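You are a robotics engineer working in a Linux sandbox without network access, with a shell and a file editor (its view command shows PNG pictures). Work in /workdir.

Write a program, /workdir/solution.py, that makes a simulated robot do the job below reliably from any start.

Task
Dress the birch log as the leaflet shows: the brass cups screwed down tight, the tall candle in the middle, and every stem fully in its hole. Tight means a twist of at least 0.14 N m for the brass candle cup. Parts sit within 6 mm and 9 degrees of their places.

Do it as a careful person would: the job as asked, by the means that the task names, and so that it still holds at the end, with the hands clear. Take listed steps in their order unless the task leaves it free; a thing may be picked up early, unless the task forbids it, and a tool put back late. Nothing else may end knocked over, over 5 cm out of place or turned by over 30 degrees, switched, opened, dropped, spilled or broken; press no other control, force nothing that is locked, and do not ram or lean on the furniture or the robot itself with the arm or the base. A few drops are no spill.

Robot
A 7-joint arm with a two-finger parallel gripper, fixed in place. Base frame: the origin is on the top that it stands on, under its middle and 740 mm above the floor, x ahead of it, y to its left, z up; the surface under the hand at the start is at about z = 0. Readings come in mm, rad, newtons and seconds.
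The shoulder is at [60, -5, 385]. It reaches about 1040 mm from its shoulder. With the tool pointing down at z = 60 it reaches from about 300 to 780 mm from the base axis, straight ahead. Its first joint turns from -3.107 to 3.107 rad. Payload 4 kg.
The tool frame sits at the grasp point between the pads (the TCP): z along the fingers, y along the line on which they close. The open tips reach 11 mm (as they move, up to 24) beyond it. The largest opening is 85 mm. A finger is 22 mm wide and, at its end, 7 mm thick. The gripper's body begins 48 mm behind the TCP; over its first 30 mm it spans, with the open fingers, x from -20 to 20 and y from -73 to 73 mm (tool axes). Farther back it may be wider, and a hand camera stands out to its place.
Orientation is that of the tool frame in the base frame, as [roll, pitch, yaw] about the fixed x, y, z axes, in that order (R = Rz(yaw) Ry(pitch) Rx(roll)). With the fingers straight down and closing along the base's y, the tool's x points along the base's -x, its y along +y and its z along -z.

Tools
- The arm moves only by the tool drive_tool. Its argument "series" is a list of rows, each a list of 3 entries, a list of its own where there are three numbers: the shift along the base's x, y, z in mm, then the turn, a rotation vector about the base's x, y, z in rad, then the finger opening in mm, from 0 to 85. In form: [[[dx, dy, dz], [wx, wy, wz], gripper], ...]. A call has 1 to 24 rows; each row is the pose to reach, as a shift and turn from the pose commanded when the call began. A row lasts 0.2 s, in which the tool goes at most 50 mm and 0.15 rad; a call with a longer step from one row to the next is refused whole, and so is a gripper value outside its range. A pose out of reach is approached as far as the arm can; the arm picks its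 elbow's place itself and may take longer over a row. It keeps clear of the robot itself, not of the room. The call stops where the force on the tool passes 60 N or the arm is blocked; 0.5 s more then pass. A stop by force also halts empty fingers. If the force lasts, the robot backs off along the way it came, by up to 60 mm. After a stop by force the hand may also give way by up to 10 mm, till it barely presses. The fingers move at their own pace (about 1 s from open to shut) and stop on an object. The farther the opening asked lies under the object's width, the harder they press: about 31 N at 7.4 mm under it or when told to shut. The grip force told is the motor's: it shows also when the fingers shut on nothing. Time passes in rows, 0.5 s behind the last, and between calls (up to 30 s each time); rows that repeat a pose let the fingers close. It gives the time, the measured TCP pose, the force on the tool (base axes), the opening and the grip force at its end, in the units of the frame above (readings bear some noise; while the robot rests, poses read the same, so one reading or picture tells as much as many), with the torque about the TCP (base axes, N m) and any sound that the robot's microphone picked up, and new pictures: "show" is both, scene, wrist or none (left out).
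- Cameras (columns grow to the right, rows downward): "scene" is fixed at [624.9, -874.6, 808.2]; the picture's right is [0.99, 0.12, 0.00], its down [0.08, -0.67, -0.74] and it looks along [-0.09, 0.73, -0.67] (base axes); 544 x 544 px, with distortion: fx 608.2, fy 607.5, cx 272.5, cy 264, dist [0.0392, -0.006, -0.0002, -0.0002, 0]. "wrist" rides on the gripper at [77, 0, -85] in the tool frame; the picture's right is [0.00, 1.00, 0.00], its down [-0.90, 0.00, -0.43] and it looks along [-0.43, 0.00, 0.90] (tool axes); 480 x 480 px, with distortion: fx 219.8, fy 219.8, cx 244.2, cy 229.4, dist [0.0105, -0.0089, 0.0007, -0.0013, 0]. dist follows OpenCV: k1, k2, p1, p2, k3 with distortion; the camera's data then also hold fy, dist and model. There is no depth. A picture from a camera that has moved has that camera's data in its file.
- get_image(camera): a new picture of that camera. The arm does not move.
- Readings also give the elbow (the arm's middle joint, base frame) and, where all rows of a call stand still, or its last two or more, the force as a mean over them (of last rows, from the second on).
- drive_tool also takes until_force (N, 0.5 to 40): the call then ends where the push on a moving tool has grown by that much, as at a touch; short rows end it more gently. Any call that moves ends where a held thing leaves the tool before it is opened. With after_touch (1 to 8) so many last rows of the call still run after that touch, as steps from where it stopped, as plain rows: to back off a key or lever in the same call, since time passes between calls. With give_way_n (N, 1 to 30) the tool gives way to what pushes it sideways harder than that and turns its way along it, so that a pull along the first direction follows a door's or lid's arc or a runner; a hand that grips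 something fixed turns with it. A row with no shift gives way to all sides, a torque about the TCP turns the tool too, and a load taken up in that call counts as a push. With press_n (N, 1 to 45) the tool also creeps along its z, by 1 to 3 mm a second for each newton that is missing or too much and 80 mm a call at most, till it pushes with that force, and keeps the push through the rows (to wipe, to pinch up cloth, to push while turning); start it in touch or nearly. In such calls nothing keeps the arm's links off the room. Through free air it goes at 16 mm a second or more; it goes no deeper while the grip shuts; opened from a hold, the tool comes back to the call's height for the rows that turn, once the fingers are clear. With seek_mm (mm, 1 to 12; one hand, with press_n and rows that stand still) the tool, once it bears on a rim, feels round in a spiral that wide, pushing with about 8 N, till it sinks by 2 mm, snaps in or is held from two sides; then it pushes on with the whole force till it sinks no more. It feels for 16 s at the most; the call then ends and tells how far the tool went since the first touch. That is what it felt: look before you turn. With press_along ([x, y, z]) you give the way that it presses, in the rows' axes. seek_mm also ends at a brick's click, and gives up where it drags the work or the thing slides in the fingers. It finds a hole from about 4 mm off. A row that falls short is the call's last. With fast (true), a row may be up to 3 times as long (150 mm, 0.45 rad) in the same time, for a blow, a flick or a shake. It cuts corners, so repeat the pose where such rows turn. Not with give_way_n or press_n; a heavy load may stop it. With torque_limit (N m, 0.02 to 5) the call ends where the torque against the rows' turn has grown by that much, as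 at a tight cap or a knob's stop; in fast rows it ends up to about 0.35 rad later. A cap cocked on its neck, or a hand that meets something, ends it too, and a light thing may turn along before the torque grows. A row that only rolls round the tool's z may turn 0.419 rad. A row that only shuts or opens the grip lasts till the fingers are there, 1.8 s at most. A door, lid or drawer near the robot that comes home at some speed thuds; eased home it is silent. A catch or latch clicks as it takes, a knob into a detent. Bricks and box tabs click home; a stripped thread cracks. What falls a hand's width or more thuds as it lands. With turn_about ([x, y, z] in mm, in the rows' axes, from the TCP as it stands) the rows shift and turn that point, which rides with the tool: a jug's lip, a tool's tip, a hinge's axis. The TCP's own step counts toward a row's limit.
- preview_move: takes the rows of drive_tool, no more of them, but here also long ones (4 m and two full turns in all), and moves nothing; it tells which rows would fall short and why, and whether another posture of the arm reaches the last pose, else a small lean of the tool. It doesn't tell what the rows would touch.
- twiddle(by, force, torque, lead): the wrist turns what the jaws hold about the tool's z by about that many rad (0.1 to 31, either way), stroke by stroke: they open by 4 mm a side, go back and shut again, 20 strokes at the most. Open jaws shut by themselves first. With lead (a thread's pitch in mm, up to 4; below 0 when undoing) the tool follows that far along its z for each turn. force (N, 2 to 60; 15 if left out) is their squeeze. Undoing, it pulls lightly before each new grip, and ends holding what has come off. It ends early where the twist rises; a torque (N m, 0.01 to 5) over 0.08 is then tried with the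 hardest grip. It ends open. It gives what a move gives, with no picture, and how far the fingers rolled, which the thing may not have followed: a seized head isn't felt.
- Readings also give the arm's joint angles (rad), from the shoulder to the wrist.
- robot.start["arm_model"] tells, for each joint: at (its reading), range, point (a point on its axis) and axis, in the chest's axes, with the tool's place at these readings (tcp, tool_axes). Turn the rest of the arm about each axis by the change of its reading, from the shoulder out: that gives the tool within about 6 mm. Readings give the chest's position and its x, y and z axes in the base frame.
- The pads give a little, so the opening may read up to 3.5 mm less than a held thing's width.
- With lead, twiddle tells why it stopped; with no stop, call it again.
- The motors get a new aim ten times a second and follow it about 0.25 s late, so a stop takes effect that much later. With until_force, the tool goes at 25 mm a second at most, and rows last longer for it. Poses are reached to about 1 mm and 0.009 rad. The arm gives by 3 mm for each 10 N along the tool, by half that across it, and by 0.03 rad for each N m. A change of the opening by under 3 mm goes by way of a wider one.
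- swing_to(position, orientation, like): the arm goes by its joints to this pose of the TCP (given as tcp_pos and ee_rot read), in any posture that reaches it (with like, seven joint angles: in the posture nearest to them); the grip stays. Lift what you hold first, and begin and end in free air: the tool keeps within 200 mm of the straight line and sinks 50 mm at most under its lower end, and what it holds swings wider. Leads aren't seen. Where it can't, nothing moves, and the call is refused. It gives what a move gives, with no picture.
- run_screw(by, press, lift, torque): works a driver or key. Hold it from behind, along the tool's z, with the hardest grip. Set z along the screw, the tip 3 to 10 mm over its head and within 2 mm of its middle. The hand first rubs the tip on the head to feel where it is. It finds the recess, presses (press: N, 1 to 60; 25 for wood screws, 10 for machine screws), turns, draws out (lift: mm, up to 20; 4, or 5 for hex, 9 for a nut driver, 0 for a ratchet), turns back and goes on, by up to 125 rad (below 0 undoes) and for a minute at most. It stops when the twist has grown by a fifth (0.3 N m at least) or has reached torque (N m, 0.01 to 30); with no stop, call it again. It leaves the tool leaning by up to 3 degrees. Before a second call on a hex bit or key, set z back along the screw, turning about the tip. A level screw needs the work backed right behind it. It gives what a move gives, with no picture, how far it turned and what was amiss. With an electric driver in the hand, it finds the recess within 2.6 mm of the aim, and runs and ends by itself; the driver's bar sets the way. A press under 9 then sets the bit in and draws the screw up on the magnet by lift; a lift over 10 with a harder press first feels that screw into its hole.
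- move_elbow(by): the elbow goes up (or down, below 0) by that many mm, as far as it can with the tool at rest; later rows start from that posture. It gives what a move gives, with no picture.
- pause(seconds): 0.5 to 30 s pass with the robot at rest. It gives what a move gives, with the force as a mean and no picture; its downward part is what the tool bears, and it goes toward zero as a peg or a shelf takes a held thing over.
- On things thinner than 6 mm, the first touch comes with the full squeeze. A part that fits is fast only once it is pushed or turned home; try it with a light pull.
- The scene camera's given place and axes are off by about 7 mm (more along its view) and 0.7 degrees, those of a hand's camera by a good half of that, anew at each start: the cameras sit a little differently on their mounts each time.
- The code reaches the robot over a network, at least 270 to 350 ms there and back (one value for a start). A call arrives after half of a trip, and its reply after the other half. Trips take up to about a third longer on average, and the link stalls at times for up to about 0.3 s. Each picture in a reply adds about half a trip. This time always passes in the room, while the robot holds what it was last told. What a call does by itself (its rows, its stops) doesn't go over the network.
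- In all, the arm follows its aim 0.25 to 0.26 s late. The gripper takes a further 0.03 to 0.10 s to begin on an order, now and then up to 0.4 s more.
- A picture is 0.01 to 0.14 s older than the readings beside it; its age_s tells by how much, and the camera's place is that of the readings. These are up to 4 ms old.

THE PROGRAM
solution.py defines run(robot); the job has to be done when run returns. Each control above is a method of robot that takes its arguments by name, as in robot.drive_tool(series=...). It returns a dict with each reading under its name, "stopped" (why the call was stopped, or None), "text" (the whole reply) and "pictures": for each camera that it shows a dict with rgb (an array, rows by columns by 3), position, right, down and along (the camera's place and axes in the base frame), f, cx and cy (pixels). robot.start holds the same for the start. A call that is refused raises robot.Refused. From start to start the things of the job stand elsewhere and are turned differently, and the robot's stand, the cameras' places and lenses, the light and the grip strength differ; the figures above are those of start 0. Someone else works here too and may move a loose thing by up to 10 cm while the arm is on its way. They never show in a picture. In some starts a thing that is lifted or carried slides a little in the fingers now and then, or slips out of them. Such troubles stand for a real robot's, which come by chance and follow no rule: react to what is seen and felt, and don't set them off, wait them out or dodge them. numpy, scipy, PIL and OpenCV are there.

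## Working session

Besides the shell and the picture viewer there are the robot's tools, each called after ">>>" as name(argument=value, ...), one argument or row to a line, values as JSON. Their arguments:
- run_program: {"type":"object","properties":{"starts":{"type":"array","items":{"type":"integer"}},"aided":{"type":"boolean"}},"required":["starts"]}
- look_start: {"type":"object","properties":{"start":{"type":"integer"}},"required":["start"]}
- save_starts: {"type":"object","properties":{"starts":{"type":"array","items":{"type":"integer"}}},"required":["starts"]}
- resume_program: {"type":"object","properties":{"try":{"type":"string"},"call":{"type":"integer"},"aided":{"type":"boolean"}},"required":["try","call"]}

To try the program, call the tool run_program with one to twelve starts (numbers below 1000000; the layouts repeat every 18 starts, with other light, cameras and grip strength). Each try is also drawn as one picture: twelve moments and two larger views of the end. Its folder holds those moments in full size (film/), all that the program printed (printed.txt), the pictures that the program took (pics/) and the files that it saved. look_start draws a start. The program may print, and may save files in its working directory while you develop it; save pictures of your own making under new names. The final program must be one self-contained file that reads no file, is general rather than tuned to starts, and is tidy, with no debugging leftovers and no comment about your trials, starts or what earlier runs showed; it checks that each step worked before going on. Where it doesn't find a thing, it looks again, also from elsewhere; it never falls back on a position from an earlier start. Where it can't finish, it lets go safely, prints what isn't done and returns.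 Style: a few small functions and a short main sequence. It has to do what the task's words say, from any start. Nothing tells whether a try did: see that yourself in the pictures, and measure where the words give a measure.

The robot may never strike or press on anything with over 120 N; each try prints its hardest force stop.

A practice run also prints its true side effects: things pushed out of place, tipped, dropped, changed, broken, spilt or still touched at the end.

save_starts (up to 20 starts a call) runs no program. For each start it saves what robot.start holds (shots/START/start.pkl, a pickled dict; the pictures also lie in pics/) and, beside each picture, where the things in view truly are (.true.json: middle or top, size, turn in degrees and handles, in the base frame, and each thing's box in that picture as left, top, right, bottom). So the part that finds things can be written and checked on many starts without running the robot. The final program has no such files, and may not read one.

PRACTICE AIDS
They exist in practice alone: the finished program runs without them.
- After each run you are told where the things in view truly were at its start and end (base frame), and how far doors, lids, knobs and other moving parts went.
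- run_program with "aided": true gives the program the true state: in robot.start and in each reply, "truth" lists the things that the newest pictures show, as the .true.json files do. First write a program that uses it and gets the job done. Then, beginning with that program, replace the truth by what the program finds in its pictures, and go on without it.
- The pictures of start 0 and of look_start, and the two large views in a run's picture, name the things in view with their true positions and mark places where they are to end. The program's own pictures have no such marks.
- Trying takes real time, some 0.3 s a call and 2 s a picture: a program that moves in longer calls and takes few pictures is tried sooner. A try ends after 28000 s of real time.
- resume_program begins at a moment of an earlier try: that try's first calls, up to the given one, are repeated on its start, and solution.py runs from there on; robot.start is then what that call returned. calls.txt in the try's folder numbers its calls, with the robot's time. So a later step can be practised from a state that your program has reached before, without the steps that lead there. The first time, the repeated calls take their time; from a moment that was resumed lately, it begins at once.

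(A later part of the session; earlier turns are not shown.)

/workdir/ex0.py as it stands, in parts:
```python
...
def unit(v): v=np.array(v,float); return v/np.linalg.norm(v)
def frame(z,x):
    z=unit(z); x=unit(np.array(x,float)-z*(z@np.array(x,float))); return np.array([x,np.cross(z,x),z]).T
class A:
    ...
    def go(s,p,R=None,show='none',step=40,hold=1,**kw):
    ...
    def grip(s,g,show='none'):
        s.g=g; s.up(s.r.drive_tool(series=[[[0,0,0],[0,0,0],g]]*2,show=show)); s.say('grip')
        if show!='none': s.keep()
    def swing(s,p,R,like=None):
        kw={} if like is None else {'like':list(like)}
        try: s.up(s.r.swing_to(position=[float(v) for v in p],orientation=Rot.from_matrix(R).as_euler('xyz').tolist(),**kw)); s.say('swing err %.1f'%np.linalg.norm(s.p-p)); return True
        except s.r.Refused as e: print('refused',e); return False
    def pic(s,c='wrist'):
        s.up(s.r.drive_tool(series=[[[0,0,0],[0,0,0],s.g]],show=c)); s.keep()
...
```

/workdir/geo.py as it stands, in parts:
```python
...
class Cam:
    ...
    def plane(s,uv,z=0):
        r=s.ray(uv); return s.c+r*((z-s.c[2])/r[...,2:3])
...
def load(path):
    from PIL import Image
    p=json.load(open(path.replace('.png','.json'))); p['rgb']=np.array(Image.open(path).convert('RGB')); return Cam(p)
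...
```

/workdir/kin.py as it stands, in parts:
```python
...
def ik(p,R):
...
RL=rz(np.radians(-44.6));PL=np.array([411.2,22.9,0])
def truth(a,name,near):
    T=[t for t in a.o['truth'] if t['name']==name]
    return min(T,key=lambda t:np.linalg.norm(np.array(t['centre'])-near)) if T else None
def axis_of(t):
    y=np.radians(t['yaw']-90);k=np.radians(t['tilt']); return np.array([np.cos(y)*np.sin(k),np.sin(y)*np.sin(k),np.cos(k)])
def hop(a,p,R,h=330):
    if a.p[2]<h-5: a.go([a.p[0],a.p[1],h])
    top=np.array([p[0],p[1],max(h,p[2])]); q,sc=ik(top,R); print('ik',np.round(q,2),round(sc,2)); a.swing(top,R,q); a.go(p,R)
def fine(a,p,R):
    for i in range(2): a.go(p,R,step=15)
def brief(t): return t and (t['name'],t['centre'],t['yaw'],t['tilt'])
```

```bash
cd /workdir; grep -v -E '^(chest|elbow|ee_rot|joint a)' $(ls -d runs/* | tail -1)/printed.txt | cut -c1-330
```

```text
go err 0.9 t 1.3 p [524.6, 169.8, 330.6] F [-0.6, -0.2, 0.8] T [0.0, 0.01, -0.02] gap 85.3 0.0 q [-0.07, 0.61, -0.72, 1.42, 0.4, 1.26, 2.46] None
ik [-0.27  0.01  0.    2.12 -0.    1.01  0.27] 0.41
swing err 0.5 t 8.6 p [321.6, -72.8, 330.3] F [-0.2, 0.6, -0.3] T [-0.07, 0.03, -0.02] gap 85.3 0.0 q [-0.32, 0.01, -0.04, 2.11, 0.0, 1.02, 0.27] None
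go err 1.6 t 11.1 p [322.7, -74.4, 90.5] F [0.1, -0.3, -0.5] T [0.02, 0.05, -0.02] gap 85.3 0.1 q [-0.29, 0.67, -0.01, 2.43, 0.04, 0.04, 0.25] None
grip t 12.7 p [322.5, -74.4, 90.4] F [0.2, -0.7, 0.2] T [0.0, -0.02, 0.0] gap 50.4 0.2 q [-0.29, 0.67, -0.01, 2.44, 0.04, 0.04, 0.25] None
go err 0.9 t 14.5 p [321.9, -72.2, 39.6] F [0.3, -0.6, -0.6] T [0.03, 0.03, -0.02] gap 50.4 0.1 q [-0.27, 0.86, 0.0, 2.43, 0.04, -0.15, 0.24] None
go err 0.8 t 15.8 p [321.8, -72.8, 40.7] F [-0.2, -0.6, 0.5] T [-0.01, 0.01, 0.04] gap 50.4 0.0 q [-0.26, 0.86, 0.01, 2.44, 0.03, -0.15, 0.24] None
grip t 17.4 p [321.9, -72.8, 40.8] F [-0.4, -0.2, 0.7] T [-0.03, -0.02, -0.03] gap 29.3 30.7 q [-0.26, 0.85, 0.01, 2.44, 0.03, -0.15, 0.24] None
go err 1.8 t 19.1 p [322.7, -73.2, 138.3] F [0.4, 0.3, -0.2] T [-0.03, 0.01, -0.01] gap 29.3 31.2 q [-0.3, 0.5, -0.02, 2.41, 0.04, 0.23, 0.24] None
('brass candle cup', [322.0, -73.0, 115.0], 141.0, 1)
go err 1.6 t 22.4 p [474.3, -39.9, 130.2] F [0.8, 0.3, -0.1] T [-0.01, 0.0, 0.01] gap 29.3 31.2 q [-0.09, 0.67, 0.02, 1.96, -0.04, 0.5, 0.14] None
go err 0.3 t 23.7 p [475.3, -40.5, 128.8] F [0.2, 0.0, -1.8] T [0.01, 0.03, -0.04] gap 29.3 31.1 q [-0.07, 0.68, 0.04, 1.95, -0.03, 0.51, 0.12] None
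('brass candle cup', [475.0, -40.0, 105.0], 141.0, 0)
go err 12.4 t 26.8 p [475.8, -40.1, 125.3] F [-0.5, 0.7, 0.0] T [0.01, 0.06, -0.01] gap 29.3 30.6 q [-0.07, 0.69, 0.04, 1.95, -0.03, 0.51, 0.12] stopped in row 5: the force on the tool changed by as much as was asked; the commanded pose now lies on the row's line, as far along as the tool got
t: 26.8
tcp_pos: [475.8, -40.1, 125.3]
force: [-0.5, 0.7, 0.0]
wrist_torque: [0.01, 0.06, -0.01]
finger_gap: 29.3
gripper_force: 30.6
joints allow a turn about the tool's z of: [4.189, -4.014]
stopped in row 5: the force on the tool changed by as much as was asked; the commanded pose now lies on the row's line, as far along as the tool got
('brass candle cup', [476.0, -40.0, 102.0], 141.0, 0)
t: 62.3
tcp_pos: [473.6, -38.3, 124.0]
force: [-0.3, 0.3, 0.4]
mean force: [-0.14, -0.02, 0.09]
wrist_torque: [-0.02, -0.04, 0.03]
finger_gap: 44.1
gripper_force: 0.0
fingers rolled: 7.994
strokes: 4
('brass candle cup', [473.0, -39.0, 95.0], 50.0, 0)
t: 98.1
tcp_pos: [473.2, -38.9, 123.4]
force: [0.7, 0.8, 0.2]
mean force: [-0.32, 0.08, 0.08]
wrist_torque: [0.03, -0.02, -0.01]
finger_gap: 44.1
gripper_force: 0.0
fingers rolled: 7.994
strokes: 4
('brass candle cup', [473.0, -39.0, 94.0], -47.0, 0)
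t: 139.6
tcp_pos: [473.5, -39.0, 122.9]
force: [0.8, 0.6, -0.6]
mean force: [0.07, -0.21, 0.05]
wrist_torque: [-0.02, -0.02, -0.04]
finger_gap: 44.1
gripper_force: 0.0
fingers rolled: 5.952
strokes: 4
stopped: the twist at the wrist rose to the torque asked for
('brass candle cup', [473.0, -39.0, 93.0], -69.0, 0)
```

```bash
cd /workdir
cat > ex1.py <<'E'
import time
def pose(tip,ax,s,phi,m,ext):
    m=unit(m-ax*(ax@m)); z=-np.cos(phi)*ax+np.sin(phi)*m; x=-np.sin(phi)*ax-np.cos(phi)*m
    R=frame(z,x); return tip+ax*s-z*ext,R
def hole(i,th):
    th=np.radians(th)
    H={'e+':([142,0,75.2],[1,0]),'e-':([-142,0,75.2],[-1,0]),'b+':([50,30.7,71.9],[0,1]),'b-':([-50,30.7,71.9],[0,1])}
    p,d=H[i] if i in H else ([i,-33.8,69.1],[0,-1])
    return PL+RL@p, RL@np.array([d[0]*np.sin(th),d[1]*np.sin(th),np.cos(th)])
def intool(a,name):
    t=truth(a,name,a.p)
    if t: print('  TRUTH',brief(t),'in tool',np.round(a.R.T@(t['centre']-a.p),1),np.round(a.R.T@axis_of(t),2))
def pick(a,name,near,s,phi,g,ax=None,ext=12):
    t=truth(a,name,near) or [t for t in T0 if t['name']==name][0]
    ax=axis_of(t) if ax is None else ax; tip=t['centre']-ax*t['size'][2]/2
    p,R=pose(tip,ax,s,np.radians(phi),-Z,ext); hop(a,p-R[:,2]*70,R); a.grip(g); fine(a,p,R); a.pic(); intool(a,name)
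    a.grip(0,'wrist'); intool(a,name); a.go(a.p+Z*60,show='wrist'); intool(a,name)
    return R.T@(tip-p),R.T@ax
def insert(a,name,h,th,s,phi,psi,g,ext=12):
    P,ax=hole(h,th); m=Rot.from_rotvec(ax*np.radians(psi)).apply(-Z)
    p,R=pose(P,ax,s,np.radians(phi),m,ext); hop(a,p+ax*40,R); fine(a,p+ax*6,R); a.pic('both'); intool(a,name)
    a.go(a.p-ax*36,R,step=1.6,hold=0,until_force=5); print('depth',(p-a.p)@ax); a.pic('both'); intool(a,name)
    a.grip(g,'wrist'); intool(a,name); a.go(a.p-a.R[:,2]*60,show='wrist'); intool(a,name)
E
cat ex0.py kin.py ex1.py > solution.py; cat >> solution.py <<'E'
def run(robot):
    global T0
    t0=time.time(); a=A(robot); a.g=44; a.go(a.p+Z*100); a.pic('scene'); T0=a.o['truth']
    pick(a,'pine sprig',[265,-197,24],80,50,70)
    insert(a,'pine sprig','e+',40,80,50,0,65)
    a.pic('scene')
    pick(a,'berry sprig',[617,-411,13],66,45,56)
    insert(a,'berry sprig',110,45,66,45,0,50)
    print('real',time.time()-t0)
E
```

```text
(no output)
```

>>> resume_program(
  try="005_start0",
  call=19,
  aided=true,
)

```text
start 0: the program ran to its end; ended at 229 s after 41 calls; force stops 0; side effects: none; picture: runs/006_start0/film.png
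truly, at the start (base frame, mm): birch log middle [411.0, 23.0, 43.0], turned -45.0 degrees; short candle middle [311.0, 278.0, 53.0], turned -27.0 degrees; tall candle middle [262.0, 303.0, 73.0], turned -27.0 degrees; short candle middle [360.0, 252.0, 53.0], turned -27.0 degrees; pine cone middle [389.0, -121.0, 22.0], turned -133.0 degrees; berry sprig middle [617.0, -411.0, 13.0], turned -66.0 degrees; pine cone middle [588.0, -46.0, 22.0], turned 168.0 degrees; white rose middle [785.0, -402.0, 15.0], turned -65.0 degrees; pine sprig middle [523.0, -332.0, 24.0], turned 110.0 degrees; berry sprig middle [563.0, 38.0, 13.0], turned -86.0 degrees; pine sprig middle [646.0, -48.0, 29.0], turned -167.0 degrees; pine sprig middle [265.0, -197.0, 24.0], turned -41.0 degrees; pine sprig middle [788.0, -148.0, 24.0], turned 61.0 degrees; brass candle cup middle [322.0, -73.0, 17.0], turned 141.0 degrees; brass candle cup middle [168.0, 257.0, 17.0], turned -88.0 degrees; brass candle cup middle [227.0, 377.0, 17.0], turned -111.0 degrees
truly, at the end (base frame, mm): birch log middle [411.0, 23.0, 43.0], turned -45.0 degrees; tall candle middle [262.0, 303.0, 73.0], turned -27.0 degrees; pine cone middle [382.0, -133.0, 18.0], turned -174.0 degrees; berry sprig middle [425.0, -120.0, 23.0], turned -23.0 degrees; pine cone middle [588.0, -46.0, 22.0], turned 168.0 degrees; white rose middle [785.0, -402.0, 15.0], turned -65.0 degrees; pine sprig middle [523.0, -332.0, 24.0], turned 110.0 degrees; berry sprig middle [563.0, 38.0, 13.0], turned -86.0 degrees; pine sprig middle [646.0, -48.0, 29.0], turned -167.0 degrees; pine sprig middle [538.0, -103.0, 111.0], turned 48.0 degrees; pine sprig middle [788.0, -148.0, 24.0], turned 61.0 degrees; brass candle cup middle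 [473.0, -39.0, 93.0], turned -70.0 degrees; brass candle cup middle [168.0, 257.0, 17.0], turned -88.0 degrees; brass candle cup middle [227.0, 377.0, 17.0], turned -111.0 degrees; sprig holder middle [640.0, -216.0, 16.0], turned -45.0 degrees; candle log leaflet middle [607.0, 209.0, 133.0], turned -45.0 degrees
-0.12, 1.12, -0.65, 0.75, 1.83] None
  TRUTH ('berry sprig', [617.0, -411.0, 13.0], -66.0, 77) in tool [16.7  0.4 28.8] [-0.71  0.   -0.71]
grip t 207.8 p [590.0, -422.7, 28.6] F [-0.8, -0.6, 0.1] T [-0.02, 0.03, -0.01] gap 34.9 30.8 q [-0.97, 1.26, -0.12, 1.11, -0.65, 0.76, 1.83] None
  TRUTH ('berry sprig', [616.0, -409.0, 13.0], -66.0, 77) in tool [16.6 -1.8 28.8] [-0.71 -0.   -0.71]
go err 2.1 t 209.4 p [591.4, -421.1, 88.6] F [0.3, 0.3, -0.6] T [-0.02, -0.02, -0.02] gap 34.9 30.4 q [-0.95, 1.15, -0.09, 1.14, -0.65, 0.83, 1.79] None
  TRUTH ('berry sprig', [618.0, -408.0, 73.0], -66.0, 77) in tool [16.8 -1.  28.9] [-0.71 -0.   -0.71]
go err 1.9 t 212.0 p [591.2, -422.6, 331.2] F [0.0, -1.1, 0.0] T [0.01, 0.0, -0.02] gap 34.9 30.9 q [-0.93, 0.85, -0.04, 0.95, -0.55, 1.25, 1.48] None
ik [-0.36  0.25  0.    1.83 -0.    1.06  1.15] 0.45
swing err 0.5 t 215.3 p [412.8, -131.9, 330.3] F [0.7, -0.4, 0.3] T [0.02, 0.0, 0.03] gap 34.9 30.6 q [-0.35, 0.24, 0.0, 1.84, 0.0, 1.06, 1.15] None
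go err 0.9 t 217.3 p [412.5, -131.7, 156.6] F [-0.5, 0.2, -0.1] T [0.01, 0.0, 0.01] gap 34.9 30.9 q [-0.37, 0.56, -0.01, 2.08, -0.0, 0.5, 1.16] None
go err 1.2 t 218.9 p [430.8, -114.8, 131.1] F [0.2, -0.4, -0.1] T [-0.02, 0.04, -0.06] gap 34.9 31.3 q [-0.31, 0.64, -0.0, 2.05, -0.01, 0.45, 1.1] None
go err 0.3 t 220.2 p [430.1, -114.9, 132.1] F [-0.4, 0.4, 0.6] T [0.01, 0.03, 0.01] gap 34.9 31.1 q [-0.29, 0.63, 0.01, 2.05, 0.0, 0.46, 1.09] None
  TRUTH ('berry sprig', [441.0, -102.0, 103.0], -52.0, 45) in tool [17.2 -1.2 28.8] [-0.71 -0.09 -0.7 ]
go err 30.8 t 223.6 p [432.5, -112.1, 128.5] F [0.1, 0.1, 0.8] T [-0.02, 0.01, 0.03] gap 34.9 30.5 q [-0.28, 0.65, 0.01, 2.05, 0.0, 0.45, 1.08] stopped in row 6: the force on the tool changed by as much as was asked; the commanded pose now lies on the row's line, as far along as the tool got
depth -1.0108523220244305
  TRUTH ('berry sprig', [443.0, -100.0, 100.0], -52.0, 45) in tool [16.2 -1.2 28.3] [-0.71 -0.09 -0.7 ]
grip t 226.6 p [432.6, -112.3, 128.4] F [0.4, -0.4, -0.9] T [0.01, 0.03, 0.01] gap 50.3 0.0 q [-0.3, 0.65, 0.0, 2.04, -0.0, 0.46, 1.09] None
  TRUTH ('berry sprig', [425.0, -120.0, 23.0], -23.0, 104) in tool [-10.6   0.6 105.4] [-0.9   0.36  0.24]
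go err 2.1 t 228.2 p [431.7, -110.9, 187.7] F [-0.4, -0.2, -0.3] T [-0.03, 0.0, 0.0] gap 50.3 0.2 q [-0.3, 0.51, -0.0, 2.01, 0.0, 0.62, 1.09] None
  TRUTH ('berry sprig', [425.0, -120.0, 23.0], -23.0, 104) in tool [-11.2   1.9 164.7] [-0.9   0.36  0.24]
real 132.07282209396362
```

```bash
cd /workdir; R=$(ls -d runs/* | tail -1); sed 's/ q \[[^]]*\]//' $R/printed.txt | cut -c1-170; ls $R/pics/*.png | xargs -n1 basename | tr '\n' ' '
```

```text
go err 0.5 t 141.5 p [473.0, -39.7, 222.0] F [0.7, 0.1, -0.4] T [-0.02, -0.03, 0.02] gap 44.2 0.0 None
go err 1.1 t 144.3 p [472.9, -39.8, 331.1] F [-1.2, -0.7, 0.9] T [0.04, -0.03, -0.04] gap 44.2 0.1 None
ik [-1.49  0.39  0.    1.89 -0.47  1.4   2.56] 0.44
swing err 0.7 t 159.1 p [219.3, -250.0, 329.4] F [0.6, -0.7, 0.1] T [0.01, 0.04, 0.0] gap 44.2 0.1 None
go err 3.2 t 161.6 p [219.4, -251.0, 91.0] F [-0.4, -0.6, -0.7] T [-0.01, -0.01, -0.01] gap 44.2 0.0 None
grip t 163.2 p [219.4, -250.9, 91.2] F [-0.6, -0.4, -0.7] T [0.0, 0.0, 0.04] gap 69.9 0.1 None
go err 3.3 t 165.2 p [246.6, -215.3, 31.0] F [-0.7, 0.1, -0.1] T [0.02, 0.02, -0.01] gap 69.9 0.1 None
go err 1.0 t 166.4 p [247.9, -216.9, 34.6] F [0.7, 0.3, 0.6] T [0.03, 0.01, 0.02] gap 69.9 0.0 None
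  TRUTH ('pine sprig', [265.0, -197.0, 24.0], -41.0, 89) in tool [13.8 -0.1 24.7] [-0.77  0.   -0.64]
grip t 169.5 p [247.7, -216.9, 34.8] F [0.2, -0.3, 2.9] T [-0.01, -0.01, 0.0] gap 46.5 30.8 None
  TRUTH ('pine sprig', [265.0, -197.0, 24.0], -41.0, 89) in tool [13.7  0.  25. ] [-0.77 -0.   -0.64]
go err 0.5 t 171.1 p [247.7, -217.0, 95.3] F [1.0, -0.5, -0.2] T [0.01, 0.03, 0.03] gap 46.5 30.5 None
  TRUTH ('pine sprig', [265.0, -197.0, 84.0], -41.0, 89) in tool [13.4 -0.  25.5] [-0.76 -0.   -0.65]
go err 1.2 t 173.5 p [248.9, -217.1, 329.9] F [-0.5, -1.2, -0.7] T [-0.01, 0.0, -0.05] gap 46.5 30.2 None
ik [-0.19  0.46 -0.    1.52  0.11  1.01  2.5 ] 0.45
swing err 0.2 t 178.3 p [565.8, -129.3, 329.9] F [-0.2, 0.2, -0.6] T [-0.04, 0.03, 0.01] gap 46.5 30.4 None
go err 1.3 t 180.2 p [566.3, -130.6, 179.3] F [-0.1, -0.8, -0.3] T [0.01, -0.02, -0.02] gap 46.5 30.7 None
go err 0.6 t 181.8 p [550.2, -113.6, 152.7] F [0.7, 0.8, 0.1] T [-0.04, 0.02, 0.01] gap 46.5 30.7 None
go err 0.8 t 183.0 p [550.2, -113.4, 152.6] F [0.3, -0.4, -0.6] T [0.02, 0.01, 0.0] gap 46.5 30.4 None
  TRUTH ('pine sprig', [544.0, -107.0, 126.0], 45.0, 40) in tool [13.6  0.2 24.6] [-0.77 -0.01 -0.64]
go err 30.5 t 186.6 p [546.4, -111.2, 149.1] F [-0.7, -0.1, 0.7] T [0.12, 0.04, -0.04] gap 46.5 30.3 stopped in row 7: the force on the tool changed by as much as was ask
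depth -0.023995369787751356
  TRUTH ('pine sprig', [540.0, -105.0, 122.0], 45.0, 40) in tool [13.5  0.  25.2] [-0.77 -0.01 -0.64]
grip t 189.4 p [547.4, -111.4, 149.1] F [0.1, -0.5, -0.3] T [-0.01, -0.01, -0.03] gap 64.8 0.0 None
  TRUTH ('pine sprig', [538.0, -103.0, 111.0], 47.0, 46) in tool [19.1 -0.6 35.3] [-0.83  0.02 -0.56]
go err 2.2 t 191.0 p [537.8, -103.9, 208.1] F [-0.3, 0.6, 0.2] T [0.0, -0.01, -0.01] gap 64.8 0.0 None
  TRUTH ('pine sprig', [538.0, -103.0, 111.0], 47.0, 46) in tool [17.5  0.9 95.5] [-0.83  0.02 -0.56]
go err 1.6 t 194.2 p [539.1, -103.1, 330.4] F [0.7, -0.8, -0.6] T [-0.01, -0.02, -0.02] gap 64.8 0.0 None
ik [-0.97  0.82 -0.    1.   -0.58  1.26  1.55] 0.43
swing err 0.5 t 197.8 p [556.4, -438.0, 329.8] F [-0.4, -0.5, -0.4] T [-0.02, 0.02, 0.0] gap 64.8 0.0 None
go err 1.7 t 200.2 p [555.4, -438.5, 87.0] F [1.2, -0.2, 0.2] T [-0.03, 0.0, 0.0] gap 64.8 0.0 None
grip t 201.7 p [555.3, -438.5, 86.8] F [-0.4, -0.5, -0.2] T [0.02, -0.02, -0.01] gap 55.8 0.2 None
go err 2.8 t 203.7 p [593.4, -422.0, 28.7] F [1.1, -0.6, -0.1] T [-0.01, -0.01, -0.01] gap 55.6 0.1 None
go err 0.9 t 205.0 p [589.9, -422.5, 28.6] F [-0.9, 0.3, -0.3] T [0.01, 0.02, 0.02] gap 55.9 0.1 None
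  TRUTH ('berry sprig', [617.0, -411.0, 13.0], -66.0, 77) in tool [16.7  0.4 28.8] [-0.71  0.   -0.71]
grip t 207.8 p [590.0, -422.7, 28.6] F [-0.8, -0.6, 0.1] T [-0.02, 0.03, -0.01] gap 34.9 30.8 None
  TRUTH ('berry sprig', [616.0, -409.0, 13.0], -66.0, 77) in tool [16.6 -1.8 28.8] [-0.71 -0.   -0.71]
go err 2.1 t 209.4 p [591.4, -421.1, 88.6] F [0.3, 0.3, -0.6] T [-0.02, -0.02, -0.02] gap 34.9 30.4 None
  TRUTH ('berry sprig', [618.0, -408.0, 73.0], -66.0, 77) in tool [16.8 -1.  28.9] [-0.71 -0.   -0.71]
go err 1.9 t 212.0 p [591.2, -422.6, 331.2] F [0.0, -1.1, 0.0] T [0.01, 0.0, -0.02] gap 34.9 30.9 None
ik [-0.36  0.25  0.    1.83 -0.    1.06  1.15] 0.45
swing err 0.5 t 215.3 p [412.8, -131.9, 330.3] F [0.7, -0.4, 0.3] T [0.02, 0.0, 0.03] gap 34.9 30.6 None
go err 0.9 t 217.3 p [412.5, -131.7, 156.6] F [-0.5, 0.2, -0.1] T [0.01, 0.0, 0.01] gap 34.9 30.9 None
go err 1.2 t 218.9 p [430.8, -114.8, 131.1] F [0.2, -0.4, -0.1] T [-0.02, 0.04, -0.06] gap 34.9 31.3 None
go err 0.3 t 220.2 p [430.1, -114.9, 132.1] F [-0.4, 0.4, 0.6] T [0.01, 0.03, 0.01] gap 34.9 31.1 None
  TRUTH ('berry sprig', [441.0, -102.0, 103.0], -52.0, 45) in tool [17.2 -1.2 28.8] [-0.71 -0.09 -0.7 ]
go err 30.8 t 223.6 p [432.5, -112.1, 128.5] F [0.1, 0.1, 0.8] T [-0.02, 0.01, 0.03] gap 34.9 30.5 stopped in row 6: the force on the tool changed by as much as was asked
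depth -1.0108523220244305
  TRUTH ('berry sprig', [443.0, -100.0, 100.0], -52.0, 45) in tool [16.2 -1.2 28.3] [-0.71 -0.09 -0.7 ]
grip t 226.6 p [432.6, -112.3, 128.4] F [0.4, -0.4, -0.9] T [0.01, 0.03, 0.01] gap 50.3 0.0 None
  TRUTH ('berry sprig', [425.0, -120.0, 23.0], -23.0, 104) in tool [-10.6   0.6 105.4] [-0.9   0.36  0.24]
go err 2.1 t 228.2 p [431.7, -110.9, 187.7] F [-0.4, -0.2, -0.3] T [-0.03, 0.0, 0.0] gap 50.3 0.2 None
  TRUTH ('berry sprig', [425.0, -120.0, 23.0], -23.0, 104) in tool [-11.2   1.9 164.7] [-0.9   0.36  0.24]
real 132.07282209396362
027_wrist.png 029_scene.png 037_wrist.png 038_wrist.png 040_wrist.png 047_scene.png 047_wrist.png 049_scene.png 049_wrist.png 050_wrist.png 051_wrist.png 052_scene.png 060_wrist.png 061_wrist.png 062_wrist.png 069_scene.png 069_wrist.png 071_scene.png 071_wrist.png 072_wrist.png 073_wrist.png 
```

```bash
cd /workdir
python3 - <<'E'
from PIL import Image
M=Image.new('RGB',(1620,1080))
for k,n in enumerate(['047','049','050','061','069','071']):
    i=Image.open(f'runs/006_start0/pics/{n}_wrist.png').crop((154,150,334,330)).resize((540,540),Image.LANCZOS)
    M.paste(i,((k%3)*540,(k//3)*540))
M.save('v/a.png')
E
```

```text
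(no output)
```

View /workdir/v/a.png

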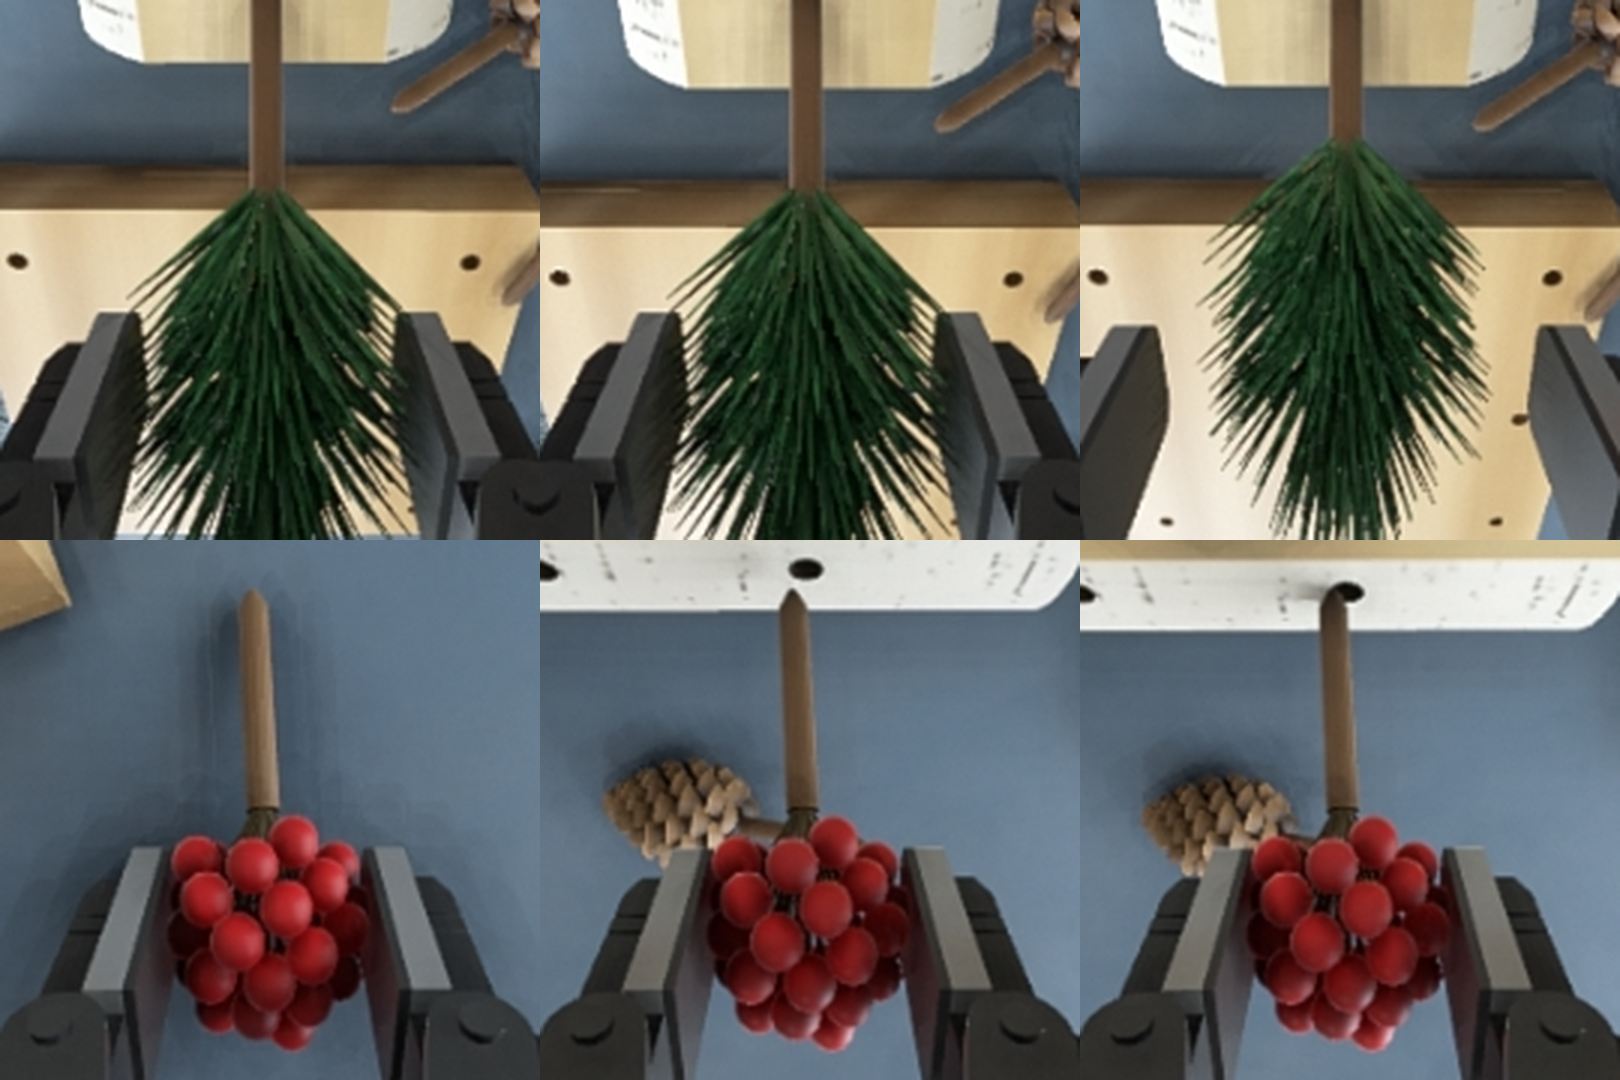

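```bash
cd /workdir; python3 - <<'E'
from geo import *
for s in range(18):
    c=load(f'shots/{s}/pics/000_scene.png'); P=c.plane([272,272]); T=json.load(open(f'shots/{s}/pics/000_scene.true.json'))['things']
    az=[np.degrees(np.arctan2(t['centre'][1],t['centre'][0]-60)) for t in T]; a0=np.degrees(np.arctan2(P[1],P[0]-60))
    print(s,np.round(P[:2]),int(a0),int(min(az)-a0),int(max(az)-a0),end=' | ')
E
cat ex0.py kin.py > solution.py; cat >> solution.py <<'E'
import time
def run(robot):
    t0=time.time(); a=A(robot); sc=robot.start['pictures']['scene']
    P=sc['position']-sc['along']*sc['position'][2]/sc['along'][2]; a0=np.arctan2(P[1],P[0]-60)
    def view(az,r,lean,first=False):
        o=np.array([np.cos(az),np.sin(az),0]); l=np.radians(lean)
        p=np.array([60,0,340])+o*r; R=frame(-Z*np.cos(l)+o*np.sin(l),o)
        if first: a.swing(p,R,ik(p,R)[0]); a.pic()
        else: a.go(p,R,'wrist',step=48)
    a.go([a.p[0],a.p[1],max(a.p[2],340)])
    for i,k in enumerate((-60,-30,0,30,60)): view(a0+np.radians(k),470,35,i==0)
    for k in (70,35,0,-35,-70): view(a0+np.radians(k),350,0)
    print('real',time.time()-t0,t0)
E
```

```text
0 [517. -14.] -1 -42 68 | 1 [406. 238.] 34 -26 78 | 2 [471. -37.] -5 -37 75 | 3 [261. 216.] 47 -107 32 | 4 [461. 251.] 32 -62 36 | 5 [427.  27.] 4 -45 75 | 6 [408. 346.] 44 -44 68 | 7 [446. 315.] 39 -43 73 | 8 [350. 362.] 51 -45 64 | 9 [495. 336.] 37 -36 59 | 10 [474. -87.] -11 -31 80 | 11 [521.  12.] 1 -45 70 | 12 [486. 265.] 31 -30 67 | 13 [445. 103.] 14 -58 71 | 14 [ 470. -157.] -20 -27 88 | 15 [404.  62.] 10 -48 80 | 16 [449. 322.] 39 -30 60 | 17 [609. -22.] -2 -38 78 | 
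```

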